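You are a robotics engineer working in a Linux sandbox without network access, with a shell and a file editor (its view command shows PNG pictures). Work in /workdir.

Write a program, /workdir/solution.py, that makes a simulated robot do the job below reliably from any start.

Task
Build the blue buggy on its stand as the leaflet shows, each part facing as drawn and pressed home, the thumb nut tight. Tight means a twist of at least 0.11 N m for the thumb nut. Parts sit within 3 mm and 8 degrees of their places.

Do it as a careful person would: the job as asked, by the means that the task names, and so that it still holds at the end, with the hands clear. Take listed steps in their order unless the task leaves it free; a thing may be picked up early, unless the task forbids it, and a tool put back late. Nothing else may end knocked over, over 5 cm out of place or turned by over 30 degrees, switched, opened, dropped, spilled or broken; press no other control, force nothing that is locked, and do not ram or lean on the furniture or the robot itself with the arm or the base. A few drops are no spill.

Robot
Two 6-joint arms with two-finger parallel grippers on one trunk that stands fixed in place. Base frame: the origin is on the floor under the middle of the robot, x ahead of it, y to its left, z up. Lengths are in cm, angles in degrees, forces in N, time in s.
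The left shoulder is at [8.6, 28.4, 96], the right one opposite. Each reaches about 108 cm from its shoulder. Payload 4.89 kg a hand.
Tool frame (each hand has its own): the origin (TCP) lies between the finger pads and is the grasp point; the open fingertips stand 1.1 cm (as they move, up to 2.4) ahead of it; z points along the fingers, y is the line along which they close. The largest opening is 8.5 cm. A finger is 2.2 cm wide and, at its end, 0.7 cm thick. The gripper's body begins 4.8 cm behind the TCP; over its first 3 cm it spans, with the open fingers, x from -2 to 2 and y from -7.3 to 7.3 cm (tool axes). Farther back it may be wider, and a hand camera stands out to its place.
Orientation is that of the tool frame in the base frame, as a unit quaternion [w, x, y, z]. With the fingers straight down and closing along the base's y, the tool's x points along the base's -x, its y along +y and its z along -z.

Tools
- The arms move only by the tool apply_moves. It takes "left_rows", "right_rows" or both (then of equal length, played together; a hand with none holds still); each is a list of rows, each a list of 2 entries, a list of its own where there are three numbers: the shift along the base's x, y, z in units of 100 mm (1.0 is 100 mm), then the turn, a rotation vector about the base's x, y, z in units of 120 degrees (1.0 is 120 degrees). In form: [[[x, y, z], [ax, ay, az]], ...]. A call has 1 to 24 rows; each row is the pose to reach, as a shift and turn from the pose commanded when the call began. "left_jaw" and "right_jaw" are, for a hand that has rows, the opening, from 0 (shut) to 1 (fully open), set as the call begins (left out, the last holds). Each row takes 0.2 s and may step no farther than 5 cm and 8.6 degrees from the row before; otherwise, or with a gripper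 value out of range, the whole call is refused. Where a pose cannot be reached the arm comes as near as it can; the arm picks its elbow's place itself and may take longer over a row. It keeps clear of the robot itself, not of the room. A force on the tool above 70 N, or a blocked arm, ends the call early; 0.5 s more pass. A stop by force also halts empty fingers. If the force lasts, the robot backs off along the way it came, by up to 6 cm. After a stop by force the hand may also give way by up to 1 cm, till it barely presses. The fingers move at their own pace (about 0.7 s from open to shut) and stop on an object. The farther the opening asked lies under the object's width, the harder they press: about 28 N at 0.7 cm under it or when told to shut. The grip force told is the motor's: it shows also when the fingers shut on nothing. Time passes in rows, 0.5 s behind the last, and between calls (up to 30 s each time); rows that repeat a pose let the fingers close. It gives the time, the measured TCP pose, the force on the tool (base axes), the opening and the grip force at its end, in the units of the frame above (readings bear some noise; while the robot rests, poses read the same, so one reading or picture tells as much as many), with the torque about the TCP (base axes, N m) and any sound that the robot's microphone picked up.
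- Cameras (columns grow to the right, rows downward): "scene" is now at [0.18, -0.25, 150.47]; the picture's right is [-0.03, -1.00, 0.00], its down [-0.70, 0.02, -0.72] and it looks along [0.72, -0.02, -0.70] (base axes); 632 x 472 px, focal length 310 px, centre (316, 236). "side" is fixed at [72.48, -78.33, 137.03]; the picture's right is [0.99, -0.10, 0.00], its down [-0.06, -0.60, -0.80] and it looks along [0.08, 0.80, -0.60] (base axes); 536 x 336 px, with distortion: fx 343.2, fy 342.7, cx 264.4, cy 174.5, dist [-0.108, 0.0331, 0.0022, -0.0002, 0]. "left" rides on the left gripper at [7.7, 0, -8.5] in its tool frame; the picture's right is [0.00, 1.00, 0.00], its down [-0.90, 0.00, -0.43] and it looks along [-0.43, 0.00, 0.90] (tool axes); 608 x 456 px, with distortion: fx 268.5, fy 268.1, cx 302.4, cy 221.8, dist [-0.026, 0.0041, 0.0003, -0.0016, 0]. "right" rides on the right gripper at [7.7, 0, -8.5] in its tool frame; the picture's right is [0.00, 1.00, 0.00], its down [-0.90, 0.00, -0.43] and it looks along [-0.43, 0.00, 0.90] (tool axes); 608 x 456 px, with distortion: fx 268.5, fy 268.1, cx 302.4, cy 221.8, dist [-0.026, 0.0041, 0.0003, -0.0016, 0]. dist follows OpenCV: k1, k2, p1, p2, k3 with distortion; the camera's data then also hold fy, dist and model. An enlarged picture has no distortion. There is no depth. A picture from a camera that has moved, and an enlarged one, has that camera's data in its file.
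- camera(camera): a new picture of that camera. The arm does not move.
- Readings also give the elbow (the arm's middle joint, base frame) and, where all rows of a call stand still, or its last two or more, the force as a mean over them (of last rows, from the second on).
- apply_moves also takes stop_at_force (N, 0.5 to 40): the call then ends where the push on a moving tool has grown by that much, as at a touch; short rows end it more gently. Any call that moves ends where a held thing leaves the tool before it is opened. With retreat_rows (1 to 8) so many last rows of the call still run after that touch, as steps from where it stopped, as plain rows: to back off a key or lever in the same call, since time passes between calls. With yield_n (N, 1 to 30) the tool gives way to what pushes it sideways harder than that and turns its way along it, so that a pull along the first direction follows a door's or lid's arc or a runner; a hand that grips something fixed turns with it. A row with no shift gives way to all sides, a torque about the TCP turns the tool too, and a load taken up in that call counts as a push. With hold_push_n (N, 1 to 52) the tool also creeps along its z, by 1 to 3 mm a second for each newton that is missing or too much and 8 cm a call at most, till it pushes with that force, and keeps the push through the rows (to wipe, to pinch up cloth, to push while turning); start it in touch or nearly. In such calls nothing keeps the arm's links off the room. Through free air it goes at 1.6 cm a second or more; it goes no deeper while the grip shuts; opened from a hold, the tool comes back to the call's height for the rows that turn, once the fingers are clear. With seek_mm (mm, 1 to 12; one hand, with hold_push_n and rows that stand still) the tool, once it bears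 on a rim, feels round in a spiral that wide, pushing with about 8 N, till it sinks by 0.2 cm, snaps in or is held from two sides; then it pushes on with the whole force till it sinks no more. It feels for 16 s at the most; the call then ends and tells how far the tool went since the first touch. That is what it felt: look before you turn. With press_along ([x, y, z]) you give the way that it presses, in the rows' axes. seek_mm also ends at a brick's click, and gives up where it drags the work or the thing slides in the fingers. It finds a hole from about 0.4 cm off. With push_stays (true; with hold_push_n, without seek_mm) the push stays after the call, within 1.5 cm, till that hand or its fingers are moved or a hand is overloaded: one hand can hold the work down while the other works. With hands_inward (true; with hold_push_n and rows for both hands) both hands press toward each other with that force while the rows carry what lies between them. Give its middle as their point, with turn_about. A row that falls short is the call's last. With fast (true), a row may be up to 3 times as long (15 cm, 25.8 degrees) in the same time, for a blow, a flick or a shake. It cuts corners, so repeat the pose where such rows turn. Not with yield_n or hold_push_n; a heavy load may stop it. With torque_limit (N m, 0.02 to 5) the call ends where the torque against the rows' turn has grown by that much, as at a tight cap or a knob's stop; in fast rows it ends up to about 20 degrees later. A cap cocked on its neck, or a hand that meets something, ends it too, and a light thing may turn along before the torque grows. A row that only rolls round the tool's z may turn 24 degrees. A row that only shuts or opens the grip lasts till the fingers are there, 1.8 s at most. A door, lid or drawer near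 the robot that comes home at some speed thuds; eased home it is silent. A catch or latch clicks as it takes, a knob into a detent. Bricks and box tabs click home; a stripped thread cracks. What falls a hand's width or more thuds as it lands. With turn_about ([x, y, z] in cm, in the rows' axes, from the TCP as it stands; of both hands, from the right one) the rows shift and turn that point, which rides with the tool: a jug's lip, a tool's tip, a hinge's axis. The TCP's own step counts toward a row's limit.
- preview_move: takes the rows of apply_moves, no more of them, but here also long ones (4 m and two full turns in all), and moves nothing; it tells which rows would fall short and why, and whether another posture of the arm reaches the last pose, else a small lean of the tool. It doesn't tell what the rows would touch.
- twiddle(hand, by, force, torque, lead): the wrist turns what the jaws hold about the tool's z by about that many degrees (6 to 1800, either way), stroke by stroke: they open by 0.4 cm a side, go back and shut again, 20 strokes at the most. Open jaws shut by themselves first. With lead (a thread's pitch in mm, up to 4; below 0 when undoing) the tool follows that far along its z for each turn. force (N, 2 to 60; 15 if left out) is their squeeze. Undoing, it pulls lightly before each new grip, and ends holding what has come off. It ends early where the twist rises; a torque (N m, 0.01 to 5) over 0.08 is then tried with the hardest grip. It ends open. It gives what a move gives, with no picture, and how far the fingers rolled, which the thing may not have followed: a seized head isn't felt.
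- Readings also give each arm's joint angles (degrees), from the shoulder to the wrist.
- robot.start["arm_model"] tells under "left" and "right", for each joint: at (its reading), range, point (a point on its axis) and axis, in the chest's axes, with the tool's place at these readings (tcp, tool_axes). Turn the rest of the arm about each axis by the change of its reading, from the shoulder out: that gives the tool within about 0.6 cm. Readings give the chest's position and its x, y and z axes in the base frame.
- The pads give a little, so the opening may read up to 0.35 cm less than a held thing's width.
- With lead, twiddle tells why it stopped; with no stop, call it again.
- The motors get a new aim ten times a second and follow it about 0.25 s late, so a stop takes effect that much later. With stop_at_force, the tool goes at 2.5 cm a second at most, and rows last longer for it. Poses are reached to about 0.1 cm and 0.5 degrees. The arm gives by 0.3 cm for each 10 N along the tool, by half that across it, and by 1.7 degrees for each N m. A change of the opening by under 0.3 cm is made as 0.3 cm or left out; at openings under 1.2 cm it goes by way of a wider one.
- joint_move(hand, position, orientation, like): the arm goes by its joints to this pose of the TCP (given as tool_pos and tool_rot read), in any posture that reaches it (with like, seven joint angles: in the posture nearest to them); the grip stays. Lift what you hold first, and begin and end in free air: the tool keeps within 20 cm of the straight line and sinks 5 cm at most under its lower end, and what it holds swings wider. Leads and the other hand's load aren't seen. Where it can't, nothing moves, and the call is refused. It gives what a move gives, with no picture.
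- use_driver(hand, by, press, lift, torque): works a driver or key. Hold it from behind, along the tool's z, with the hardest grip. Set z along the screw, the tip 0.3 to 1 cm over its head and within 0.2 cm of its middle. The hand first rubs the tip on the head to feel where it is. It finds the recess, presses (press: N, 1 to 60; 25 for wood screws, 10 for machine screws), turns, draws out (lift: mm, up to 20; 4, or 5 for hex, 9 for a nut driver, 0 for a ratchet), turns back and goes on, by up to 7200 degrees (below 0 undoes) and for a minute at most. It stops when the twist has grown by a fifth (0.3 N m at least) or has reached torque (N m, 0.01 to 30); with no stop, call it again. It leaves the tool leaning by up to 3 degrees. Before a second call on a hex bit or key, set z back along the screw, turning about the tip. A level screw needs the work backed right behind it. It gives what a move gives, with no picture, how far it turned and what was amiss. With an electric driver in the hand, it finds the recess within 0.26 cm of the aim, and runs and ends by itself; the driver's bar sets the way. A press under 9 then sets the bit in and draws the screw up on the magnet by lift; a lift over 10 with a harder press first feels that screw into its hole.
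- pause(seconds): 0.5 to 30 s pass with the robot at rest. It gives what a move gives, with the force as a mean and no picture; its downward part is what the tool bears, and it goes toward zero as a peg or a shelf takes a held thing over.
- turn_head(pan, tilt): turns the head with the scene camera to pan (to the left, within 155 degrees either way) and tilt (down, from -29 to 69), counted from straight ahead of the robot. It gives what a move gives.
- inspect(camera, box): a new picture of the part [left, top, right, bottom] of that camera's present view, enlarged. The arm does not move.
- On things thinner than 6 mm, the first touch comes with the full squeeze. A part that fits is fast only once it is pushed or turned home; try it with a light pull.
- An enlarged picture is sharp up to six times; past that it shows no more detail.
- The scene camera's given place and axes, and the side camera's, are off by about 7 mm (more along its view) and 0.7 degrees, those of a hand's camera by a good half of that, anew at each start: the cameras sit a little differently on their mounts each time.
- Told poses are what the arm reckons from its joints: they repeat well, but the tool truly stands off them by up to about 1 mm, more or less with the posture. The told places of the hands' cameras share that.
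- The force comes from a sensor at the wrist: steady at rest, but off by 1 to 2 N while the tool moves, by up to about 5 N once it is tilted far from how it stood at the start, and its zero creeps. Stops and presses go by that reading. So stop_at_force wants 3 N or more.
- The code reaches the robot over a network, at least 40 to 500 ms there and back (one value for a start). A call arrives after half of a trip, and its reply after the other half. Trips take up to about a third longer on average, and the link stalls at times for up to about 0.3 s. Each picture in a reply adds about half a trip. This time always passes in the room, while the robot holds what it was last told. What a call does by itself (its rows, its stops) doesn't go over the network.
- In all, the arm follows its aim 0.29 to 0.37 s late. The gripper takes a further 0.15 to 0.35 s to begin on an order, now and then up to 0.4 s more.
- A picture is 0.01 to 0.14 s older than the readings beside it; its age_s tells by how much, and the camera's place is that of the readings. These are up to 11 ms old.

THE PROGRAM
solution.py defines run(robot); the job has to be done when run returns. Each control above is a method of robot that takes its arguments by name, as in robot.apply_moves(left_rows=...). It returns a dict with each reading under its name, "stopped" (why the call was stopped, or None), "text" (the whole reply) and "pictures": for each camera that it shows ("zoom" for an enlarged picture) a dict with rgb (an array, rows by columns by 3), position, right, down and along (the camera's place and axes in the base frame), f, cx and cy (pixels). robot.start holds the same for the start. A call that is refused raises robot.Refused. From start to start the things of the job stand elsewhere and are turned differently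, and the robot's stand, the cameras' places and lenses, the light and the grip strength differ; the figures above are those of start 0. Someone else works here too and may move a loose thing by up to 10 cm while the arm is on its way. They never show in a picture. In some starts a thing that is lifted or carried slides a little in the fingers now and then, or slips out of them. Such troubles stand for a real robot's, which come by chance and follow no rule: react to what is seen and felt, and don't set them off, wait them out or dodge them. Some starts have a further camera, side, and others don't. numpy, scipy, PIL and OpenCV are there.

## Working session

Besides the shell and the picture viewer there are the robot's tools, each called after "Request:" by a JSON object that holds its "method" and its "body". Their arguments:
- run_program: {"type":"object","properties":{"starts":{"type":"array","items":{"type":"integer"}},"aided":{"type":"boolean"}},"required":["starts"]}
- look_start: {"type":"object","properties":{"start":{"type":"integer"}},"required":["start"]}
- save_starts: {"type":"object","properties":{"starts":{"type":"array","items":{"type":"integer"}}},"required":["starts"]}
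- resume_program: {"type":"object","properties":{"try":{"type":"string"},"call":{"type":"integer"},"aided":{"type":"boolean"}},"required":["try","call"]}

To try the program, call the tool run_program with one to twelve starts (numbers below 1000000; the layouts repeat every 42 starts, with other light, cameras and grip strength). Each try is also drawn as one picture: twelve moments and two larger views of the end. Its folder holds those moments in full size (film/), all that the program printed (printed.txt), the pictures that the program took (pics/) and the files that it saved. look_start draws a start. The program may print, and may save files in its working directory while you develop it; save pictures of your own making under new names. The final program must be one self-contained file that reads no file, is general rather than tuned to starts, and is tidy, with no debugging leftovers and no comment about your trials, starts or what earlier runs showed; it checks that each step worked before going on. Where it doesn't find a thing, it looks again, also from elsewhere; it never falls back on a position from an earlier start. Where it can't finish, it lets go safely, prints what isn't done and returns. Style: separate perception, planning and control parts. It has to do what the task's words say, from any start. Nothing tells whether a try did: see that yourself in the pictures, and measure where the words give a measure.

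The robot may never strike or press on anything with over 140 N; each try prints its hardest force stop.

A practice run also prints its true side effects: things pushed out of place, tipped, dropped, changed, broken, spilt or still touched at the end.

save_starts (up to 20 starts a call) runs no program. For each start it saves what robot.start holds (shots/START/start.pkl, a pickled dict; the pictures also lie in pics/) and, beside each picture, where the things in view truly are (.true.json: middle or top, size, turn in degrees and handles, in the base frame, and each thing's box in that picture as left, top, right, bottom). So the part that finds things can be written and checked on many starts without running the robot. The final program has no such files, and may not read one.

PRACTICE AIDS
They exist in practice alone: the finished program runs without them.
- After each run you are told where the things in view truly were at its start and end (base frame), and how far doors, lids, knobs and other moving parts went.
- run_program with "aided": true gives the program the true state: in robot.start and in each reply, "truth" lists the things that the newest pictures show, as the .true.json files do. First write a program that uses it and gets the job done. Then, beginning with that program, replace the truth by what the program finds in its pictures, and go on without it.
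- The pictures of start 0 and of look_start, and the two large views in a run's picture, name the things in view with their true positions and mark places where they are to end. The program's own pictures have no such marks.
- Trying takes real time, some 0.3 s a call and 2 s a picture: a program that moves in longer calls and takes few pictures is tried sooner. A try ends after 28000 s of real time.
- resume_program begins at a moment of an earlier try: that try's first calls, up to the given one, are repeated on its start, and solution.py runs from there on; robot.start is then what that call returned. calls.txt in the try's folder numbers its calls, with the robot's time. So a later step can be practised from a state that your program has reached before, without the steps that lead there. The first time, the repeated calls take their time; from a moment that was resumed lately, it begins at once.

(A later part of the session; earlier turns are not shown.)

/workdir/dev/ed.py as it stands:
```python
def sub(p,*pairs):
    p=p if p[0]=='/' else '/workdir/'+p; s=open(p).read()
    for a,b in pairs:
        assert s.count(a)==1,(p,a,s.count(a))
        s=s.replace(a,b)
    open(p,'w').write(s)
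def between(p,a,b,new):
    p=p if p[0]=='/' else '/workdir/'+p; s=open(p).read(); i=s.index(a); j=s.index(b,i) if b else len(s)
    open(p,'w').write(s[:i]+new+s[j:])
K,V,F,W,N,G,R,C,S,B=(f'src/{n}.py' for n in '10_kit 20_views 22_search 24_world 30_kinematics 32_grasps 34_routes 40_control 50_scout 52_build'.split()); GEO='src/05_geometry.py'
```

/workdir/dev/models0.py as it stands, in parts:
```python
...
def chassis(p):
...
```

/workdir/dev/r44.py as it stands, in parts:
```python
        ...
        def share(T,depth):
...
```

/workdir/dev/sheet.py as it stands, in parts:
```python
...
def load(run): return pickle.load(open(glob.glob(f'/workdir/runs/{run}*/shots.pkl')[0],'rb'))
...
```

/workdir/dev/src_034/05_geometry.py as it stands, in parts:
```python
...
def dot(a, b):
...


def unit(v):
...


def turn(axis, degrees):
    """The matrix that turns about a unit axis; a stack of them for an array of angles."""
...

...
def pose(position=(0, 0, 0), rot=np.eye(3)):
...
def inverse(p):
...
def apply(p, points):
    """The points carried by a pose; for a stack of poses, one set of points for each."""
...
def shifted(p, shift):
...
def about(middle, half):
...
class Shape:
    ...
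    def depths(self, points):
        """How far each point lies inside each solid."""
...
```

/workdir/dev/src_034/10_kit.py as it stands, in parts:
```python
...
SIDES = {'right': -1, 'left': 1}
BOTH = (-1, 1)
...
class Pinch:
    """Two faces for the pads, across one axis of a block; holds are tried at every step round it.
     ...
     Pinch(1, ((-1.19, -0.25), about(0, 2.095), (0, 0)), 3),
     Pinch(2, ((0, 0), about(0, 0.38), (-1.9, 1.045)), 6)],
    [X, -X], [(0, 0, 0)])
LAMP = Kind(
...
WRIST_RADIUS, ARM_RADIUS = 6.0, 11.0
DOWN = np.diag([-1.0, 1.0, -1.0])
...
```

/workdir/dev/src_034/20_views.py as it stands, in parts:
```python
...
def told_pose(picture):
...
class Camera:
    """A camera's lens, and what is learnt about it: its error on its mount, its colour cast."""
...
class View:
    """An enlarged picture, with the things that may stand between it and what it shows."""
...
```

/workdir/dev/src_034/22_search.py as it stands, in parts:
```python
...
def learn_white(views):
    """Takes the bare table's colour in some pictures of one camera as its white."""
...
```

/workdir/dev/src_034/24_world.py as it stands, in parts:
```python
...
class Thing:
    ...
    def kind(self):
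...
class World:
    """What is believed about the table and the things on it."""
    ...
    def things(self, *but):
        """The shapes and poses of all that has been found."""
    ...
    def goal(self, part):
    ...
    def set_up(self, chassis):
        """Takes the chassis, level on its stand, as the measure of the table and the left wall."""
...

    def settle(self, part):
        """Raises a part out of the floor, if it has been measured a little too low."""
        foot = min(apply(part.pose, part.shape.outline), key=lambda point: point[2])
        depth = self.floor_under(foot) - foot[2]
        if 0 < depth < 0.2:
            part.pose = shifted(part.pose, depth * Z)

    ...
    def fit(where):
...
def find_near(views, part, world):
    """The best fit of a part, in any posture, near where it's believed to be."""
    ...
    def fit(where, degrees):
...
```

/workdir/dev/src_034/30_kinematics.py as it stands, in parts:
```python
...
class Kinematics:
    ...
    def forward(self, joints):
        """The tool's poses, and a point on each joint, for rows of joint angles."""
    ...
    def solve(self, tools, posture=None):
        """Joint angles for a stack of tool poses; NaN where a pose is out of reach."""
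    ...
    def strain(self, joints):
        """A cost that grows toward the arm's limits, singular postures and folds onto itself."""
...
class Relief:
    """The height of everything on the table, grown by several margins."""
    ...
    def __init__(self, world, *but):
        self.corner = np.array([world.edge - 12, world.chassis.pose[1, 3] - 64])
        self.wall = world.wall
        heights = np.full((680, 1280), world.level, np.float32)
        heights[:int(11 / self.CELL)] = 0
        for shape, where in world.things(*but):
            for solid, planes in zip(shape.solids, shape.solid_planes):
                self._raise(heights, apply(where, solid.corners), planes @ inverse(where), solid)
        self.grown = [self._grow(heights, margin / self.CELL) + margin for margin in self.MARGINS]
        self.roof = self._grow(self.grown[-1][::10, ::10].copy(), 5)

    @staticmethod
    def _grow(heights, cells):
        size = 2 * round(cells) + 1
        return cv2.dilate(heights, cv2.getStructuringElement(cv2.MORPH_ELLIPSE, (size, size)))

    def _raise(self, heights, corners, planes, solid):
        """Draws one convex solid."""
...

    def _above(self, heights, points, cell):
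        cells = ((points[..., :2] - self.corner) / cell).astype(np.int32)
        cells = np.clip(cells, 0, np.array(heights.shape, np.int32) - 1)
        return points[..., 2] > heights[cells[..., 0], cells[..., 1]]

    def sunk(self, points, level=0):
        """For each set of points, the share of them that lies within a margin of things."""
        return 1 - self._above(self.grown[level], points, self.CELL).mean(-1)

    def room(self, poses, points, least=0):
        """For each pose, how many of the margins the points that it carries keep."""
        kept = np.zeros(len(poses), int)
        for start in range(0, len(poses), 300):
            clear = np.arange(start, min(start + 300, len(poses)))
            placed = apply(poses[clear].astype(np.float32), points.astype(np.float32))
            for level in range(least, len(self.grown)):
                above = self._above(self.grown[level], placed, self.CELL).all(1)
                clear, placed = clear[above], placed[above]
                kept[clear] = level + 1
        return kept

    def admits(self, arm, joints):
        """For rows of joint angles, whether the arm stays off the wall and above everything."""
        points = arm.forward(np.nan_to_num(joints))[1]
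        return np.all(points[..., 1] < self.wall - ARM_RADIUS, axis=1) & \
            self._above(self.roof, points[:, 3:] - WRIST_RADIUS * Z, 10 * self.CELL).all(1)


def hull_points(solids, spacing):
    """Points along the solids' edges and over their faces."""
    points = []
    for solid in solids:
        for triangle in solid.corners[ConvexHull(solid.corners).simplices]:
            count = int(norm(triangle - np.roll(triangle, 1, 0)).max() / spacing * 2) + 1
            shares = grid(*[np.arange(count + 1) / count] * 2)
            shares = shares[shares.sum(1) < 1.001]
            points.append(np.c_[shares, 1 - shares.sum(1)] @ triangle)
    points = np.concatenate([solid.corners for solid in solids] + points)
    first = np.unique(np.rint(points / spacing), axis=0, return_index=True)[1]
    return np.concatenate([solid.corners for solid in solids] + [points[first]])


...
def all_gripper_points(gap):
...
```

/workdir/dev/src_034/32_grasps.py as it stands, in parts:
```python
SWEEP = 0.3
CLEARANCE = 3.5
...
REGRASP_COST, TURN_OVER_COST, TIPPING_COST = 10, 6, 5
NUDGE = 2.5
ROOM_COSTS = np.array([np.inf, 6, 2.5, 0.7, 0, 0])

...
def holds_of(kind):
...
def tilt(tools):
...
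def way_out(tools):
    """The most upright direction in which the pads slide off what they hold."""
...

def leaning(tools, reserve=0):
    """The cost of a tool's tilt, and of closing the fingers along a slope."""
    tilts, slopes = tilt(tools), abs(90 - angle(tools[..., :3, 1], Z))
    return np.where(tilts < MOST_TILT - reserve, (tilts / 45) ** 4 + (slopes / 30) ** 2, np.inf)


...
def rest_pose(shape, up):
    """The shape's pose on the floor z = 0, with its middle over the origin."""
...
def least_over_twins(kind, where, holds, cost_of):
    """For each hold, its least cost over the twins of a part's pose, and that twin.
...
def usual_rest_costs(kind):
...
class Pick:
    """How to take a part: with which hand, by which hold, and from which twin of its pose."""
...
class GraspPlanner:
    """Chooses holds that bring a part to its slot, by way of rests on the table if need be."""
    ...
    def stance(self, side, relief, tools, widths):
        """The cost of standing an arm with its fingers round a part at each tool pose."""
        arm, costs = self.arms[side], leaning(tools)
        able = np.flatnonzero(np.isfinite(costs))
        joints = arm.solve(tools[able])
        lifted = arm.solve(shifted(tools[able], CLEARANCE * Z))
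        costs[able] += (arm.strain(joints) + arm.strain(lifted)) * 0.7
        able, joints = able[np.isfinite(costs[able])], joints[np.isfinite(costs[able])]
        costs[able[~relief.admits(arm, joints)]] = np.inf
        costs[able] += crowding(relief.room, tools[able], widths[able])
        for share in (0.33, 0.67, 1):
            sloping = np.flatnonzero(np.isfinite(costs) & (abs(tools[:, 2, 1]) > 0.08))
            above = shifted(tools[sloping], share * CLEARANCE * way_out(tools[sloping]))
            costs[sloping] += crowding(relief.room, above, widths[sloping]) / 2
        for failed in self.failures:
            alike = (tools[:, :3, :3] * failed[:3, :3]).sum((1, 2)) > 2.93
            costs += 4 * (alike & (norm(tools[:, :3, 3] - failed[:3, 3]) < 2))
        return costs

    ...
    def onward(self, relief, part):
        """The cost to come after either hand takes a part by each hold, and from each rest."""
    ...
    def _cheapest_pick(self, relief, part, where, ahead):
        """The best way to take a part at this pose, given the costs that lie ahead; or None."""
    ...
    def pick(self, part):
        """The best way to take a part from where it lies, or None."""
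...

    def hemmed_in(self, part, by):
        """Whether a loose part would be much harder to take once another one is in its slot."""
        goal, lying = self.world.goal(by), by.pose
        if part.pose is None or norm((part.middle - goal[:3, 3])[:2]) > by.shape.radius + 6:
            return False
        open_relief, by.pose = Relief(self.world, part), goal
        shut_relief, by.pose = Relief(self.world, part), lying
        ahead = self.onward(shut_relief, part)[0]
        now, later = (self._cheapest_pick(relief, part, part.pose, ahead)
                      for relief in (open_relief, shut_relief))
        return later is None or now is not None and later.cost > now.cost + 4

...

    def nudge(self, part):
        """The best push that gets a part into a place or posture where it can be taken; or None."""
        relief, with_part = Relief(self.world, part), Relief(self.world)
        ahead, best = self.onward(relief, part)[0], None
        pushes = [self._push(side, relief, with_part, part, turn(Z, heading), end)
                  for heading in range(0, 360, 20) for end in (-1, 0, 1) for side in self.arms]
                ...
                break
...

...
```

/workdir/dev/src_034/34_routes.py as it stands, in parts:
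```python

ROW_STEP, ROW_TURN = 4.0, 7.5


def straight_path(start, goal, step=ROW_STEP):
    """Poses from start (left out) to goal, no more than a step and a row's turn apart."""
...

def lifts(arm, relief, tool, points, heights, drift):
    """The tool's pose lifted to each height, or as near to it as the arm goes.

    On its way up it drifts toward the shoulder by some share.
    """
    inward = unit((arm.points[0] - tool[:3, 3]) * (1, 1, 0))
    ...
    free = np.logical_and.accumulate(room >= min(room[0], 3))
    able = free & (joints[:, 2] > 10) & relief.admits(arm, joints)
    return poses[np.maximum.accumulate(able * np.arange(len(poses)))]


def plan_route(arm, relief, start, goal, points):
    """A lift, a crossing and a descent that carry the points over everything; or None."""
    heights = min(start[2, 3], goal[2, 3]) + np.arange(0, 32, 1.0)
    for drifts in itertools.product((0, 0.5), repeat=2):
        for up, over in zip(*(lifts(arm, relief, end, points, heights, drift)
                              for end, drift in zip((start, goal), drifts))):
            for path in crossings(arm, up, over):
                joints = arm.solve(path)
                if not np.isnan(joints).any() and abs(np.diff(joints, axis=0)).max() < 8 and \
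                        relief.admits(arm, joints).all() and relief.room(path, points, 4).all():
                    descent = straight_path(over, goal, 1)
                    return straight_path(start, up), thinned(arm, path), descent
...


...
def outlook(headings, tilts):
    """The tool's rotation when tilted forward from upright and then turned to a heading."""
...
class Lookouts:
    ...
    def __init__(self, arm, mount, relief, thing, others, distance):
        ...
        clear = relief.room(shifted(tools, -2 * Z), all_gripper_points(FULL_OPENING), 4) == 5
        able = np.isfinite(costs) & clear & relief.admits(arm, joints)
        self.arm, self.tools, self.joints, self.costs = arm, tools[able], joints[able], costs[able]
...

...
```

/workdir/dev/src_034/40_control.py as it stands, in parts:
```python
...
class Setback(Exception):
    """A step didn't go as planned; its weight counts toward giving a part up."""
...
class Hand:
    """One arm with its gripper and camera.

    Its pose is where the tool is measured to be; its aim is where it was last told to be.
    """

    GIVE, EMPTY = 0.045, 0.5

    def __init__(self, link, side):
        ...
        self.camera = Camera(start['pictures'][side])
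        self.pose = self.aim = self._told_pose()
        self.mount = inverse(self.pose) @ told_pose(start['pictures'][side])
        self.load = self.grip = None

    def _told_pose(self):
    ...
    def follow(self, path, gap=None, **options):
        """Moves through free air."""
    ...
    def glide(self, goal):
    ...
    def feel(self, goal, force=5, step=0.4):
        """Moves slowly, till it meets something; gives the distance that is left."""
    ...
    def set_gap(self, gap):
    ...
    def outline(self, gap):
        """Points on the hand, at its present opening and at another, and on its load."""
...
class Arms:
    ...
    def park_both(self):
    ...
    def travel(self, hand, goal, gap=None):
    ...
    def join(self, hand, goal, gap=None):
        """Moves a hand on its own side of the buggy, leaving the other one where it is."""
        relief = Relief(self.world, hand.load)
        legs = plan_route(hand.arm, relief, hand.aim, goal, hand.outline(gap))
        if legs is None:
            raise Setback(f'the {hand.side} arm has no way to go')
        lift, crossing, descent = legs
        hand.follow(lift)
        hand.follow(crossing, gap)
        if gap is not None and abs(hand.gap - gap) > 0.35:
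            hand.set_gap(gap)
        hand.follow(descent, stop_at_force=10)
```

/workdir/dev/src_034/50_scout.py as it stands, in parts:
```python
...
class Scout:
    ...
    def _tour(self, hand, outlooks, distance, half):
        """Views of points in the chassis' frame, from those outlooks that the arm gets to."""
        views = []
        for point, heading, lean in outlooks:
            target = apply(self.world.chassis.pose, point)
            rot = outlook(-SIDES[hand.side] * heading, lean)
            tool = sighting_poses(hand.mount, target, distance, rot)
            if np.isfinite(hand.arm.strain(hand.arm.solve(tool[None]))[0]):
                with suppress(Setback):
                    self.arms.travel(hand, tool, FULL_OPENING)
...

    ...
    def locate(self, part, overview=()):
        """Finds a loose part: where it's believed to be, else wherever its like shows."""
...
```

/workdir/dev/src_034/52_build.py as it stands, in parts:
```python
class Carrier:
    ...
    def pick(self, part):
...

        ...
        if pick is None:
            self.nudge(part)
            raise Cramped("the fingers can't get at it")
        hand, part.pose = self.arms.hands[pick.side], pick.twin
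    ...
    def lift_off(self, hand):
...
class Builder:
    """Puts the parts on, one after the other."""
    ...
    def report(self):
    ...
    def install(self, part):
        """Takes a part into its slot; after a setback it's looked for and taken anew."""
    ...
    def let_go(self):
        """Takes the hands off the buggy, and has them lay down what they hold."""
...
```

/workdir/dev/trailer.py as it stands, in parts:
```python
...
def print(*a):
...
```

View /workdir/v.png

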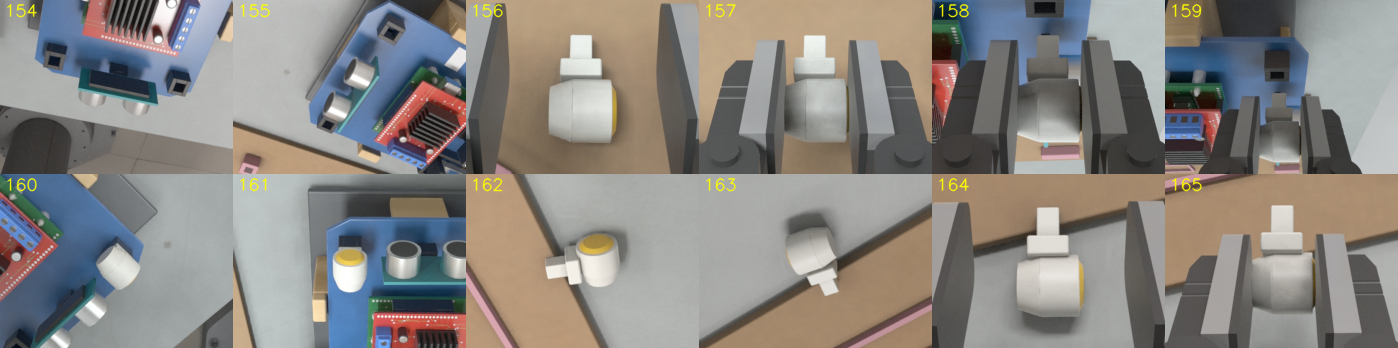

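```bash
cd /workdir/dev; grep -n "admits\|_above" ../src/*.py; python3 - <<'E'
from ed import *
sub(N,
('''    def _above(self, heights, points, cell):
        cells = ((points[..., :2] - self.corner) / cell).astype(np.int32)
        cells = np.clip(cells, 0, np.array(heights.shape, np.int32) - 1)
        return points[..., 2] > heights[cells[..., 0], cells[..., 1]]
''','''    def _over(self, heights, points, cell=CELL):
        """How high points stand over a map."""
        cells = ((points[..., :2] - self.corner) / cell).astype(np.int32)
        cells = np.clip(cells, 0, np.array(heights.shape, np.int32) - 1)
        return points[..., 2] - heights[cells[..., 0], cells[..., 1]]
'''),
('''        return 1 - self._above(self.grown[level], points, self.CELL).mean(-1)
''','''        return (self._over(self.grown[level], points) <= 0).mean(-1)
'''),
('''                above = self._above(self.grown[level], placed, self.CELL).all(1)
''','''                above = (self._over(self.grown[level], placed) > 0).all(1)
'''),
('''    def admits(self, arm, joints):
        """For rows of joint angles, whether the arm stays off the wall and above everything."""
        points = arm.forward(np.nan_to_num(joints))[1]
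        return np.all(points[..., 1] < self.wall - ARM_RADIUS, axis=1) & \\
            self._above(self.roof, points[:, 3:] - WRIST_RADIUS * Z, 10 * self.CELL).all(1)
''','''    def arm_room(self, arm, joints):
        """For rows of joint angles, what the arm has to spare from the wall and over everything."""
        points = arm.forward(np.nan_to_num(joints))[1]
        overhead = self._over(self.roof, points[:, 3:], 10 * self.CELL).min(1) - WRIST_RADIUS
        return np.minimum(overhead, self.wall - points[..., 1].max(1) - ARM_RADIUS)
'''))
sub(G,('costs[able[~relief.admits(arm, joints)]] = np.inf','costs[able[relief.arm_room(arm, joints) < 0]] = np.inf'))
sub(R,
('def lifts(arm, relief, tool, points, heights, drift):','def lifts(arm, relief, tool, points, heights, drift, least):'),
('''    On its way up it drifts toward the shoulder by some share.
''','''    On its way up it drifts toward the shoulder by some share. The arm keeps the least room given.
'''),
('able = free & (joints[:, 2] > 10) & relief.admits(arm, joints)','able = free & (joints[:, 2] > 10) & (relief.arm_room(arm, joints) > least)'),
('''    """A lift, a crossing and a descent that carry the points over everything; or None."""
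    heights = min(start[2, 3], goal[2, 3]) + np.arange(0, 32, 1.0)
''','''    """A lift, a crossing and a descent that carry the points over everything; or None.

    An arm that starts or ends a little short of room may stay so on its way.
    """
    heights = min(start[2, 3], goal[2, 3]) + np.arange(0, 32, 1.0)
    ends = arm.solve(np.array([start, goal]))
    least = relief.arm_room(arm, ends[~np.isnan(ends).any(1)]).min(initial=0) - 0.3
    least = max(least, -MOST_SHORTFALL)
'''),
('heights, drift)\n                              for end','heights, drift, least)\n                              for end'),
('''                        relief.admits(arm, joints).all() and relief.room(path, points, 4).all():
''','''                        relief.arm_room(arm, joints).min() > least and \\
                        relief.room(path, points, 4).all():
'''),
('able = np.isfinite(costs) & clear & relief.admits(arm, joints)','able = np.isfinite(costs) & clear & (relief.arm_room(arm, joints) > 0)'),
('ROW_STEP, ROW_TURN = 4.0, 7.5\n','ROW_STEP, ROW_TURN = 4.0, 7.5\nMOST_SHORTFALL = 2.0\n'))
sub(S,
('''        views = []
        for point, heading, lean in outlooks:
''','''        views, relief = [], Relief(self.world)
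        for point, heading, lean in outlooks:
'''),
('''            if np.isfinite(hand.arm.strain(hand.arm.solve(tool[None]))[0]):
''','''            joints = hand.arm.solve(tool[None])
            if np.isfinite(hand.arm.strain(joints)[0]) and relief.arm_room(hand.arm, joints)[0] > 0:
'''))
sub(C,
('''    Its pose is where the tool is measured to be; its aim is where it was last told to be.
''','''    Its pose is where the tool is measured to be; its aim is where it was last told to be.
    Its entry is where it last came down from.
'''),
('''        self.pose = self.aim = self._told_pose()
        self.mount''','''        self.pose = self.aim = self.entry = self._told_pose()
        self.mount'''),
('''        """Moves a hand on its own side of the buggy, leaving the other one where it is."""
        relief = Relief(self.world, hand.load)
        legs = plan_route(hand.arm, relief, hand.aim, goal, hand.outline(gap))
        if legs is None:
            raise Setback(f'the {hand.side} arm has no way to go')
        lift, crossing, descent = legs
        hand.follow(lift)
        hand.follow(crossing, gap)
''','''        """Moves a hand on its own side of the buggy, leaving the other one where it is.

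        With no way on from where it stands, it first goes back up the way that it came.
        """
        plan = partial(plan_route, hand.arm, Relief(self.world, hand.load), goal=goal,
                       points=hand.outline(gap))
        legs = plan(hand.aim)
        if legs is None:
            legs = plan(hand.entry)
            if legs is None:
                raise Setback(f'the {hand.side} arm has no way to go')
            hand.follow(straight_path(hand.aim, hand.entry, 1), stop_at_force=10)
        lift, crossing, descent = legs
        hand.follow(lift)
        hand.follow(crossing, gap)
        hand.entry = crossing[-1]
'''))
E
cat > r47.py <<'E'
from env import *
s=pickle.load(open('/workdir/shots/24223/start.pkl','rb'))
class L: readings=s
h=Hand(L,'left'); arm=h.arm
j=json.load(open('/workdir/runs/034_start24223/pics/664_zoom.json'))
tool=told_pose(j)@inverse(h.mount)
w=World(); w.set_up(pose((78.3,-5,78.72))); w.edge=62
w.cards['left'].pose=pose((77.7,14.1,74.02),turn(Z,5)); w.cards['right'].pose=pose((76.3,-26,74.02),turn(Z,4))
for p in w.parts[:-1]: p.pose=w.goal(p); p.fitted=True
rel=Relief(w); park=pose((52,min(47,w.wall-25),106),DOWN); pts=all_gripper_points(1.7)
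for dy in (0,.5,1,1.5,2.5):
    T=shifted(tool,dy*Y); print(dy,rel.arm_room(arm,arm.solve(T[None])),[plan_route(arm,rel,T,g,pts) is not None for g in (park,T,pose((70,-1,84),outlook(-90,30)))])
print('start 30 parking, max joint y', arm.forward(arm.solve(pose((52,47,106),DOWN)[None]))[1][0,:,1])
E
python3 r47.py; cat drops.py | head -40
```

```text
../src/30_kinematics.py:109:    def _above(self, heights, points, cell):
../src/30_kinematics.py:116:        return 1 - self._above(self.grown[level], points, self.CELL).mean(-1)
../src/30_kinematics.py:125:                above = self._above(self.grown[level], placed, self.CELL).all(1)
../src/30_kinematics.py:130:    def admits(self, arm, joints):
../src/30_kinematics.py:134:            self._above(self.roof, points[:, 3:] - WRIST_RADIUS * Z, 10 * self.CELL).all(1)
../src/32_grasps.py:169:        costs[able[~relief.admits(arm, joints)]] = np.inf
../src/34_routes.py:43:    able = free & (joints[:, 2] > 10) & relief.admits(arm, joints)
../src/34_routes.py:56:                        relief.admits(arm, joints).all() and relief.room(path, points, 4).all():
../src/34_routes.py:82:        able = np.isfinite(costs) & clear & relief.admits(arm, joints)
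0 [-0.02] [True, True, True]
0.5 [-0.45] [True, True, True]
1 [-0.88] [True, True, True]
1.5 [-1.31] [True, True, True]
2.5 [-2.17] [False, False, False]
start 30 parking, max joint y [42.01 29.31 39.77 54.77 43.08 46.99]
import sys,glob,re
for f in sorted(g for a in sys.argv[1:] for g in glob.glob(f'/workdir/runs/{a}_*/log.txt')):
    L=open(f).read().split('\n'); run=f.split('/')[-2].replace('_start','_')
    for i,l in enumerate(L):
        if l.startswith('PRINT') and ('slipped out' in l or 'left the tool' in l):
            name=l[6:].split(':')[0]; last=[m for m in L[:i] if re.match(r'#\d+ .*->',m)][-1]
            pos=re.search(r'-> \[([^]]*)\]',last).group(1); n=last.split()[0]
            j=next((k for k in range(i,len(L)) if 'PICK' in L[k] or '=====' in L[k]),len(L)-1); e=next((k for k in range(i,len(L)) if '=====' in L[k]),len(L)-1)
            fit=[m for m in L[i:j] if 'find_near' in m]
            fit=re.search(r'n\d+ (\[.*?\] up \[.*?\])',fit[-1]).group(1) if fit else None
            fit=fit and ' '.join(f'{float(x):.1f}' for x in re.findall(r'-?\d+\.?\d*',fit))
            sb=[m.split(':',1)[-1].strip()[-22:] for m in L[i+1:e] if m.startswith('PRINT') and (':' in m or 'GAVE' in m)]
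            sb={s:sb.count(s) for s in sb}
            print(run,n,name,'@',' '.join(f'{float(x):.0f}' for x in pos.split(',')),'->',fit,sb or '')
```

```bash
cd /workdir/dev; cat > r48.py <<'E'
from env import *
s=pickle.load(open('/workdir/shots/23111/start.pkl','rb'))
class L: readings=s
arms={k:Hand(L,k).arm for k in SIDES}
w=World(); w.set_up(pose((83.3,4.9,78.72))); w.edge=67
w.cards['left'].pose=pose((81,26.2,74.02),turn(Z,-6)); w.cards['right'].pose=pose((84,-15,74.02))
for p in w.parts[:10]: p.pose=w.goal(p); p.fitted=True
part=w.parts[10]
d='/workdir/runs/034_start23111/pics'; fs=sorted(glob.glob(d+'/*_zoom.png'),key=lambda f:int(os.path.basename(f).split('_')[0]))
def view(i):
    f=fs[i]; j=json.load(open(f[:-4]+'.json')); pic=dict(rgb=np.array(Image.open(f).convert('RGB')),**{k:j[k] for k in('f','cx','cy','position','right','down','along')})
    return View(pic,cam,[])
cam=Camera(s['pictures']['left']); learn_white([view(i) for i in (134,135,136,137)])
out=[]
for i in (138,140,142,144):
    vs=[view(i),view(i+1)]; a,b=vs
    part.pose=pose((83,10.2,75.6)); fit=find_near(vs,part,w); out.append(fit.pose)
    print(i,f'{fit.edges:.2f} {fit.paint:.2f}',apply(inverse(w.chassis.pose),apply(fit.pose,part.shape.middle)),fit.pose[:3,1],fit.pose[2,:3])
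pickle.dump(out,open('sens.pkl','wb'))
E
python3 r48.py
```

```text
138 0.58 0.66 [ 0.81  5.97 -3.16] [-0.44  0.9   0.01] [ 1.    0.01 -0.01]
140 0.68 0.68 [ 0.29  5.56 -3.03] [-0.83  0.56  0.01] [ 1.    0.01 -0.01]
142 0.66 0.70 [ 1.08  4.85 -3.08] [-0.68  0.73  0.  ] [1. 0. 0.]
144 0.65 0.64 [ 1.69  4.57 -3.2 ] [-0.55  0.84  0.01] [ 1.    0.01 -0.  ]
```

```bash
cd /workdir/dev; cat > r49.py <<'E'
from env import *
s=pickle.load(open('/workdir/shots/23111/start.pkl','rb'))
class L: readings=s
arms={k:Hand(L,k).arm for k in SIDES}
def world(n):
    w=World(); w.set_up(pose((83.3,4.9,78.72))); w.edge=67
    w.cards['left'].pose=pose((81,26.2,74.02),turn(Z,-6)); w.cards['right'].pose=pose((84,-15,74.02))
    for p in w.parts[:n]: p.pose=w.goal(p); p.fitted=True
    return w
def samples(w,part,count):
    rng=np.random.default_rng(1); out=[]
    while len(out)<count:
        up=part.kind.rests[rng.integers(min(len(part.kind.rests),4))]; y=rng.uniform(4,8.5); x=rng.uniform(-10,4)
        T=pose(w.chassis.pose[:3,3]*(1,1,0)+(x,y*rng.choice(BOTH),w.level+(0.72 if y<6.2 else 0.02)),turn(Z,rng.uniform(0,360)))@rest_pose(part.shape,up)
        pts=apply(T,part.shape.skin_points[:300])
        if all(o.depths(apply(inverse(t),pts)).max()<0.02 for o,t in w.things(part)): out.append(T)
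    return out
EXTRA={
 'distance sensor':[Pinch(2,((0,0),(s*1.0,s*2.2)[::s],about(0,1.045)),6) for s in BOTH],
}
if __name__=='__main__':
  for n in map(int,sys.argv[1:]):
    w=world(n); part=w.parts[n]; pl=GraspPlanner(w,arms); poses=samples(w,part,40)
    if n==10: poses=pickle.load(open('sens.pkl','rb'))+poses
    for variant in (0,1):
        if variant:
            if part.slot.name not in EXTRA: continue
            part.kind.pinches+=EXTRA[part.slot.name]; holds_of.cache_clear(); usual_rest_costs.cache_clear()
        t=time.time(); part.pose=poses[0]; rel=Relief(w,part); ahead=pl.onward(rel,part)[0]
        res=[pl._cheapest_pick(rel,part,T,ahead) for T in poses]
        print(part.slot.name,variant,len(holds_of(part.kind).poses),sum(r is not None for r in res),'of',len(res),f'{time.time()-t:.0f}s',''.join('x' if r is None else '.' for r in res))
    print('  fails at',' '.join('(%.0f,%.1f)'%(p[0],abs(p[1])) for p in (apply(inverse(w.chassis.pose)@T,part.shape.middle) for T,r in zip(poses,res) if r is None)))
E
(python3 r49.py 10 9 7 > o1.txt 2>&1 & python3 r49.py 11 8 3 > o2.txt 2>&1; wait); cat o1.txt o2.txt
```

```text
distance sensor 0 15046 13 of 44 3s xxxx.xx..xx.xxxxxx..xx.xx.x.xxxxx..xxxxx..xx
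distance sensor 1 18848 19 of 44 4s .xxx..x..x..xxxxx...xx.xx...xxxxx..xxx.x..xx
  fails at (0,5.6) (1,4.8) (2,4.6) (1,4.1) (-1,4.0) (1,5.1) (2,4.3) (-0,5.4) (-6,4.0) (2,5.9) (-7,6.2) (4,4.7) (-7,6.0) (4,5.4) (-1,4.8) (-7,4.8) (3,8.3) (-9,5.6) (-9,4.3) (4,4.6) (-1,4.3) (1,4.6) (2,4.2) (4,5.6) (-9,4.2)
receiver 0 15928 18 of 40 5s .xx.x...x.xxx.x.xxxxxx.x...x.x.x..xx.x.x
  fails at (2,5.9) (1,4.1) (-7,5.8) (-0,7.7) (2,7.9) (-1,4.0) (-7,5.3) (-2,5.9) (1,5.1) (2,4.3) (-0,5.4) (-6,4.0) (2,5.9) (-6,5.1) (-1,5.9) (-7,6.2) (4,4.7) (-7,5.8) (-7,6.0) (4,5.4) (1,5.7) (-9,5.1)
driver shield 0 10992 10 of 40 5s x..x.xx.xx.xxxxxx.xxxxx.x.xx.xxxxxxxxx.x
  fails at (4,4.7) (1,5.1) (0,5.7) (1,5.2) (0,4.6) (2,5.0) (4,4.9) (0,5.3) (3,4.9) (1,5.3) (3,4.3) (-1,4.8) (0,4.6) (-0,5.9) (-9,4.1) (2,4.1) (3,4.4) (1,4.1) (3,5.3) (2,4.2) (4,5.7) (3,5.3) (-0,5.3) (-9,4.2) (1,4.7) (0,4.7) (3,5.3) (2,5.6) (1,4.6) (0,5.5)
right lamp 0 22136 19 of 40 4s .xx....x..xx...xxxx.xx.x.xx.x.xxx.x..x.x
  fails at (2,5.9) (1,4.1) (-0,7.7) (-1,4.0) (-7,5.3) (1,5.1) (2,4.3) (-0,5.4) (2,5.9) (-1,5.9) (0,7.8) (1,7.5) (-7,6.2) (4,4.7) (-7,5.8) (1,8.4) (-7,6.0) (4,5.4) (1,5.7) (-1,4.8) (-7,4.8)
battery pack 0 18068 17 of 40 6s xx..xxxxx...x..xx.xxxx...xxxx.x.xx....xx
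  fails at (2,5.9) (1,4.1) (-2,5.9) (1,5.1) (2,4.3) (-0,5.4) (2,5.9) (-7,6.2) (-7,6.0) (4,5.4) (1,5.7) (-9,5.1) (-1,4.8) (-7,4.8) (-1,4.3) (1,4.6) (-8,5.4) (2,4.2) (-9,4.2) (-8,5.0) (1,4.6) (3,4.4) (-8,5.0)
thumb nut 0 9656 23 of 40 59s ..x.xx......xx...xxxx......xxxxxx.xx....
  fails at (1,4.1) (-7,5.8) (-2,7.3) (-1,4.0) (-7,5.3) (1,5.1) (2,4.3) (-0,5.4) (2,5.9) (-7,6.2) (-6,7.5) (4,4.7) (-8,7.8) (-7,5.8) (-1,8.4) (-7,6.0) (4,5.4)
```

```bash
cd /workdir/dev; python3 - <<'E'
from ed import *
sub(K,('''     Pinch(2, ((0, 0), about(0, 0.38), (-1.9, 1.045)), 6)],
''','''     Pinch(2, ((0, 0), about(0, 0.38), (-1.9, 1.045)), 6),
     *(Pinch(2, ((0, 0), about(1.6 * s, 0.6), about(0, 1.045)), 8) for s in BOTH)],
'''))
sub(N,
('''        heights[:int(11 / self.CELL)] = 0
        for shape, where in world.things(*but):
            for solid, planes in zip(shape.solids, shape.solid_planes):
                self._raise(heights, apply(where, solid.corners), planes @ inverse(where), solid)
        self.grown = [self._grow(heights, margin / self.CELL) + margin for margin in self.MARGINS]
        self.roof = self._grow(self.grown[-1][::10, ::10].copy(), 5)
''','''        heights[:int(11 / self.CELL)] = 0
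        self.grown = self._draw(heights, world.things(*but))
        self.roof = self._grow(self.grown[-1][::10, ::10].copy(), 5)

    def _draw(self, heights, things):
        """A map with the things on it, grown by each margin."""
        for shape, where in things:
            for solid, planes in zip(shape.solids, shape.solid_planes):
                self._raise(heights, apply(where, solid.corners), planes @ inverse(where), solid)
        return [self._grow(heights, margin / self.CELL) + margin for margin in self.MARGINS]
'''),
('''        """For each pose, how many of the margins the points that it carries keep."""
        kept = np.zeros(len(poses), int)
''','''        """For each pose, how many of the margins the points that it carries keep."""
        return self._margins_kept(self.grown, poses, points, least)

    def _margins_kept(self, maps, poses, points, least):
        kept = np.zeros(len(poses), int)
'''),
('''            for level in range(least, len(self.grown)):
                above = (self._over(self.grown[level], placed) > 0).all(1)
''','''            for level in range(least, len(maps)):
                above = (self._over(maps[level], placed) > 0).all(1)
'''),
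('''def hull_points(solids, spacing):
''','''class Crawlway(Relief):
    """The room between the table and the buggy, whose underside is mapped in a mirror."""

    MIRROR = pose(200 * Z, np.diag([1.0, 1.0, -1.0]))

    def __init__(self, world, *but):
        buggy = [world.chassis, *(part for part in world.parts if part.fitted)]
        super().__init__(world, *but, *buggy)
        self.underside = self._draw(np.zeros_like(self.grown[0]),
                                    [(thing.shape, self.MIRROR @ thing.pose) for thing in buggy])

    def room(self, poses, points, least=0):
        return np.minimum(super().room(poses, points, least),
                          self._margins_kept(self.underside, self.MIRROR @ poses, points, least))


def hull_points(solids, spacing):
'''))
sub(G,
('NUDGE = 2.5\n','NUDGE, PULL = 2.5, 5.0\n'),
('''def leaning(tools, reserve=0):
''','''def way_back(tools):
    """The level direction in which the pads slide off what they hold, toward the wrist."""
    level = np.cross(tools[..., :3, 1], Z)
    return unit(-level * dot(level, tools[..., :3, 2])[..., None] + 1e-9)


def leaning(tools, reserve=0):
'''),
('''    def hemmed_in(self, part, by):
''','''    def pull(self, part):
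        """The best hold by which to draw a part out from under the buggy, or None."""
        relief, crawlway = Relief(self.world, part), Crawlway(self.world, part)
        holds, body = holds_of(part.kind), apply(part.pose, part.shape.skin_points[:300])
        body[:, 2] = np.fmax(body[:, 2], body[:, 2].min() + 0.5)

        def cost_of(side, tools, widths):
            costs, strokes = self.stance(side, crawlway, tools, widths), PULL * way_back(tools)
            for share in (0.15, 0.3, 0.5, 0.75, 1):
                able = np.flatnonzero(np.isfinite(costs))
                room, shifts = crawlway if share < 1 else relief, share * strokes[able]
                costs[able] += self.stance(side, room, shifted(tools[able], shifts), widths[able]) / 5
                costs[able[room.room(pose(shifts), body) < 1]] = np.inf
            return costs

        picks = []
        for side in self.arms:
            costs, twins = least_over_twins(part.kind, part.pose, holds, partial(cost_of, side))
            best = np.argmin(costs + holds.costs / 2)
            picks.append(Pick(costs[best], side, holds[best], twins[best],
                              holds.widths[best] + 2 * SWEEP))
        return min((p for p in picks if np.isfinite(p.cost)), key=lambda p: p.cost, default=None)

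    def hemmed_in(self, part, by):
'''))
E
cat > r50.py <<'E'
from r49 import *
for n in map(int,sys.argv[1:]):
    w=world(n); part=w.parts[n]; pl=GraspPlanner(w,arms); poses=samples(w,part,40)
    if n==10: poses=pickle.load(open('sens.pkl','rb'))+poses
    part.pose=poses[0]; rel=Relief(w,part); ahead=pl.onward(rel,part)[0]
    bad=[T for T in poses if pl._cheapest_pick(rel,part,T,ahead) is None]; t=time.time(); res=[]
    for T in bad:
        part.pose=T; res.append(pl.pull(part))
    print(part.slot.name,'pull',sum(r is not None for r in res),'of',len(res),f'{time.time()-t:.0f}s',''.join('x' if r is None else '.' for r in res),[int(tilt(r.twin@r.hold.poses)) for r in res if r])
    print('  fails at',' '.join('(%.0f,%.1f)'%(p[0],abs(p[1])) for p in (apply(inverse(w.chassis.pose)@T,part.shape.middle) for T,r in zip(bad,res) if r is None)))
E
sed -n '/^def shifted/,/^def /p;/^def unit/,/^def /p;/^def inverse/,/^def /p' ../src/05_geometry.py; (python3 r50.py 10 9 7 > o1.txt 2>&1 & python3 r50.py 11 8 > o2.txt 2>&1; wait); cat o1.txt o2.txt
```

```text
def unit(v):
    v = np.asarray(v, float)
    return v / np.maximum(norm(v), 1e-12)[..., None]


def turn(axis, degrees):
def inverse(p):
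    back = np.swapaxes(p[..., :3, :3], -1, -2)
    return pose(-rotate(back, p[..., :3, 3]), back)


def apply(p, points):
def shifted(p, shift):
    return pose(p[..., :3, 3] + shift, p[..., :3, :3])


def squared(axes):
distance sensor pull 6 of 25 18s xx.xxxxxxx.xxxxxx.xx.xx.. [44, 67, 30, 60, 37, 30]
  fails at (0,5.6) (1,4.8) (1,4.1) (-1,4.0) (1,5.1) (2,4.3) (-0,5.4) (-6,4.0) (2,5.9) (4,4.7) (-7,6.0) (4,5.4) (-1,4.8) (-7,4.8) (3,8.3) (-9,4.3) (4,4.6) (1,4.6) (2,4.2)
receiver pull 10 of 22 16s ...xxx.xxxxx..x.x..xx. [52, 44, 52, 52, 44, 30, 30, 37, 52, 37]
  fails at (-0,7.7) (2,7.9) (-1,4.0) (-2,5.9) (1,5.1) (2,4.3) (-0,5.4) (-6,4.0) (-1,5.9) (4,4.7) (4,5.4) (1,5.7)
driver shield pull 3 of 30 16s xxxxxxx.xxxxxxxxxxxx.xx.xxxxxx [30, 44, 30]
  fails at (4,4.7) (1,5.1) (0,5.7) (1,5.2) (0,4.6) (2,5.0) (4,4.9) (3,4.9) (1,5.3) (3,4.3) (-1,4.8) (0,4.6) (-0,5.9) (-9,4.1) (2,4.1) (3,4.4) (1,4.1) (3,5.3) (2,4.2) (3,5.3) (-0,5.3) (1,4.7) (0,4.7) (3,5.3) (2,5.6) (1,4.6) (0,5.5)
right lamp pull 7 of 21 17s xxxx.xxxx.xx.x.x.x.x. [63, 40, 52, 52, 60, 48, 67]
  fails at (2,5.9) (1,4.1) (-0,7.7) (-1,4.0) (1,5.1) (2,4.3) (-0,5.4) (2,5.9) (0,7.8) (1,7.5) (4,4.7) (1,8.4) (4,5.4) (-1,4.8)
battery pack pull 9 of 23 18s ..xxxxx..x..xxxxxx..xx. [37, 59, 60, 37, 44, 37, 30, 37, 37]
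  fails at (-2,5.9) (1,5.1) (2,4.3) (-0,5.4) (2,5.9) (4,5.4) (-1,4.8) (-7,4.8) (-1,4.3) (1,4.6) (-8,5.4) (2,4.2) (1,4.6) (3,4.4)
```

```bash
cd /workdir/dev; python3 - <<'E'
from ed import *
sub(W,('''    def settle(self, part):
''','''    def is_beneath(self, part):
        """Whether a part lies under the buggy or its wheels."""
        local = apply(inverse(self.chassis.pose), part.middle)
        return np.all(abs(local[:2]) < (11, 8)) and local[2] < -1.5

    def settle(self, part):
'''))
sub(G,('''                costs[able] += self.stance(side, room, shifted(tools[able], shifts), widths[able]) / 5
''','''                passing = shifted(tools[able], shifts)
                costs[able] += self.stance(side, room, passing, widths[able]) / 5
'''))
sub(B,('''            self.nudge(part)
            raise Cramped''','''            if not (self.world.is_beneath(part) and self.pull_out(part)):
                self.nudge(part)
            raise Cramped'''),
('''    def nudge(self, part):
''','''    def pull_out(self, part):
        """Draws a part out from under the buggy; gives whether the fingers got round it."""
        pull = self.planner.pull(part)
        if pull is None:
            return False
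        hand, tool = self.arms.hands[pull.side], pull.twin @ pull.hold.poses
        outside, reached = shifted(tool, PULL * way_back(tool)), False
        self.planner.failures.append(tool)
        self.arms.travel(hand, shifted(outside, CLEARANCE * way_out(tool)), pull.opening)
        if hand.feel(outside) < 0.2:
            reached = hand.feel(tool, 4, 0.25) < 0.3
            if reached:
                hand.set_gap(0)
                hand.feel(shifted(outside, 0.15 * Z), 6, 0.25)
                part.pose = shifted(part.pose, (hand.pose - tool)[:3, 3])
                hand.set_gap(pull.opening + 0.2)
            hand.glide(outside)
        self.lift_off(hand)
        return reached

    def nudge(self, part):
'''))
E
cat build.py; tail -12 trailer.py; cat e44.py | head -30; grep "===== install" ../runs/031_start73/log.txt | tail -7; cat ../runs/031_start73/printed.txt | tail -3
```

```text
"""build.py [final] [state=path] [stop=name] [exp=file]"""
import sys,glob,base64,zlib
a=dict((x.split('=',1)+[''])[:2] for x in sys.argv[1:])
s=''.join(open(f).read() for f in sorted(glob.glob('/workdir/src/*.py')))
if 'final' in a: s=''.join(l for l in s.splitlines(True) if '#DEV' not in l)
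else:
    st=base64.b64encode(zlib.compress(open(a['state'],'rb').read())).decode() if 'state' in a else None
    n=int(a['state'].split('_')[-1][:-4]) if st else 0
    s+=f'\nSTATE = {st!r}\nFIRST_CALL = {n}\nSTOP_AT = {a.get("stop")!r}\nEXPERIMENT = None\n'
    if 'exp' in a: s+=open(a['exp']).read()
    s+=open('/workdir/dev/trailer.py').read()
compile(s,'solution.py','exec'); open('/workdir/solution.py','w').write(s); print(len(s.split('\n')),'lines')
    else: _init(self, robot)
    st = state['start'] if state else robot.start
    DEV['start'] = {**{k: st[k] for k in ('arm_model', 'chest position', 'chest axes')},
                    'pictures': {n: {**{k: v for k, v in p.items() if k != 'rgb'}, 'shape': p['rgb'].shape} for n, p in st['pictures'].items()}}
    DEV['builder'] = self
Builder.__init__ = init
_run = run
def run(robot):
    try: (EXPERIMENT or _run)(robot)
    except Exception: print(traceback.format_exc()[-900:])
    pickle.dump((DEV['looks'], FITS), open('looks.pkl', 'wb'))
    _print('calls', DEV['n'], 'pictures', len(DEV['looks']), 'real', int(time.time() - DEV['t0']))
from ed import *
sub(B,("""        out = way_out(tool)
        self.arms.travel(hand, shifted(tool, CLEARANCE * out), pick.opening)
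""","""        out = way_out(tool)
        self.planner.failures.append(tool)
        self.arms.travel(hand, shifted(tool, CLEARANCE * out), pick.opening)
"""),("""        self.planner.failures.append(tool)
        hand.glide(shifted(tool, 2.4 * out))
""","""        hand.glide(shifted(tool, 2.4 * out))
"""),
("""            self.arms.travel(hand, shifted(where, back) @ inverse(hand.grip))
""","""            self.planner.failures.append(where @ inverse(hand.grip))
            self.arms.travel(hand, shifted(self.planner.failures[-1], back))
            self.planner.failures.pop()
"""))
sub(S,("""                with suppress(Lost):
                    self.locate(part, overview)
""","""                with suppress(Lost):
                    self.locate(part, overview)
        right, left = (part for part in world.parts if part.kind is LAMP)
        if right.pose is not None and left.pose is not None and right.middle[1] > left.middle[1]:
            right.pose, left.pose = left.pose, right.pose
"""))
sub('/workdir/dev/trailer.py',("_init = Builder.__init__\n","_review = Builder.review\nBuilder.review = lambda self, part: part.fitted and _review(self, part)\n_init = Builder.__init__\n"))
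===== install controller from call 270 real 1589
===== install driver shield from call 297 real 1708
===== install battery pack from call 322 real 1792
===== install receiver from call 408 real 2055
===== install distance sensor from call 487 real 2295
===== install right lamp from call 542 real 2522
===== install left lamp from call 568 real 2629
[658] left lamp: it has shifted in the fingers
[731] The buggy is built.
calls 731 pictures 198 real 3039
```

```bash
cd /workdir; cat > dev/x50.py <<'E'
def EXPERIMENT(robot):
    b = Builder(robot); w, pl = b.world, b.planner; rng = np.random.default_rng(3)
    def hide(part):
        b.scout.locate(part); here = part.pose
        rel = Relief(w, part); ahead = pl.onward(rel, part)[0]
        rest = rest_pose(part.shape, here[2, :3])
        for _ in range(150):
            y = rng.uniform(4, 6); x = rng.uniform(-9.5, 4)
            T = pose(w.chassis.pose[:3, 3] * (1, 1, 0) + (x, y * rng.choice(BOTH), w.level + 0.72), turn(Z, rng.uniform(0, 360))) @ rest
            pts = apply(T, part.shape.skin_points[:300])
            if not all(o.depths(apply(inverse(t), pts + 0.1 * Z)).max() < -0.05 for o, t in w.things(part)): continue
            if pl._cheapest_pick(rel, part, T, ahead): continue
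            part.pose = T; pull = pl.pull(part); part.pose = here
            if pull is None: continue
            change = inverse(T) @ pull.twin
            tool0 = here @ change @ pull.hold.poses
            if not np.isfinite(pl.stance(pull.side, rel, tool0[None], np.array([pull.hold.widths]))[0]): continue
            real = pl.pick; pl.pick = lambda p: Pick(0, pull.side, pull.hold, here @ change, pull.opening + 0.4)
            try: hand = b.carrier.pick(part)
            finally: pl.pick = real
            tool = pull.twin @ inverse(hand.grip); outside = shifted(tool, PULL * way_back(tool) + 0.15 * Z)
            b.arms.travel(hand, shifted(outside, CLEARANCE * Z)); hand.feel(outside); left = hand.feel(shifted(tool, 0.1 * Z), 4, 0.25)
            part.pose, hand.load = hand.pose @ hand.grip, None
            hand.set_gap(pull.opening); hand.glide(outside); b.carrier.lift_off(hand)
            print(f'hid {part.slot.name} at {apply(inverse(w.chassis.pose), part.middle)} left {left:.2f} tilt {tilt(tool):.0f}')
            return
        print('no hiding place for ' + part.slot.name)
    real_pull = b.carrier.pull_out
    def pull_out(part):
        before = apply(inverse(w.chassis.pose), part.middle); r = real_pull(part)
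        print(f'pull_out {r} {before} -> {apply(inverse(w.chassis.pose), part.middle)}'); return r
    b.carrier.pull_out = pull_out
    for part in w.parts[9:]:
        try: hide(part)
        except Setback as e: print(f'hiding failed: {e}')
        part.doubtful = True
        b.install(part)
    b.let_go(); b.arms.park_both(); b.report()
E
python3 dev/build.py state=runs/031_start73/state_408.pkl exp=dev/x50.py
```

```text
3217 lines
```

Request:
{"method": "resume_program", "body": {"try": "031_start73", "call": 408}}

```text
start 73: the program ran to its end; ended at 1822 s after 349 calls; force stops 0; side effects: none; picture: runs/036_start73/film.png
truly, at the start (base frame, cm): gear motor middle [84.0, 20.6, 75.7], turned -180.0 degrees; gear motor middle [83.6, -31.4, 75.7], turned 5.0 degrees; motor clamp middle [69.2, 16.8, 75.8], turned -85.0 degrees; buggy wheel middle [85.1, 10.3, 77.4], turned 10.0 degrees; head lamp middle [82.3, 25.6, 74.8], turned 82.0 degrees; buggy wheel middle [83.0, -21.0, 77.4], turned 8.0 degrees; head lamp middle [78.1, -26.0, 75.3], turned 123.0 degrees; thumb nut middle [69.2, -24.1, 75.3], turned -136.0 degrees; orange battery pack middle [72.8, -17.1, 75.5], turned 169.0 degrees; kit controller middle [76.4, 19.1, 76.2], turned -85.0 degrees; driver shield middle [94.5, -26.6, 75.1], turned -104.0 degrees; distance sensor middle [82.7, 5.3, 75.3], turned 83.0 degrees; plug-in receiver middle [79.5, -40.2, 74.7], turned -84.0 degrees; power parts card middle [76.3, -26.0, 74.8], turned -86.0 degrees; buggy chassis middle [78.3, -5.0, 79.8], turned -90.0 degrees
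truly, at the end (base frame, cm): gear motor middle [81.3, -0.5, 79.8], turned 117.0 degrees; gear motor middle [81.4, -9.2, 79.8], turned 64.0 degrees; motor clamp middle [82.3, -4.8, 81.3], turned -89.0 degrees; buggy wheel middle [83.4, 1.4, 79.8], turned -180.0 degrees; head lamp middle [69.9, -1.1, 80.3], turned -89.0 degrees; buggy wheel middle [83.5, -11.0, 79.8], turned 0.0 degrees; head lamp middle [69.9, -8.7, 80.3], turned -90.0 degrees; thumb nut middle [82.3, -4.8, 82.4], turned -41.0 degrees; orange battery pack middle [86.7, -4.8, 80.1], turned -90.0 degrees; kit controller middle [74.7, -4.8, 80.0], turned -90.0 degrees; driver shield middle [74.7, -4.9, 81.0], turned -90.0 degrees; distance sensor middle [69.5, -5.0, 80.4], turned -89.0 degrees; plug-in receiver middle [78.9, -4.8, 80.4], turned -90.0 degrees; power parts card middle [76.3, -26.0, 74.8], turned -86.0 degrees
[428] hid receiver at [-10.87  -7.61  -3.22] left 3.32 tilt 37
[566] no hiding place for distance sensor
[644] hid right lamp at [-0.51 -4.81 -3.2 ] left 0.08 tilt 56
[661] pull_out True [-0.42 -4.67 -3.28] -> [-0.21 -9.59 -3.16]
[661] right lamp: the fingers can't get at it
[701] no hiding place for left lamp
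[757] In place, but not found to snap home or come tight: right motor, left motor, motor clamp, thumb nut, right wheel, left wheel, controller, driver shield, battery pack.
calls 757 pictures 81 real 2647
```

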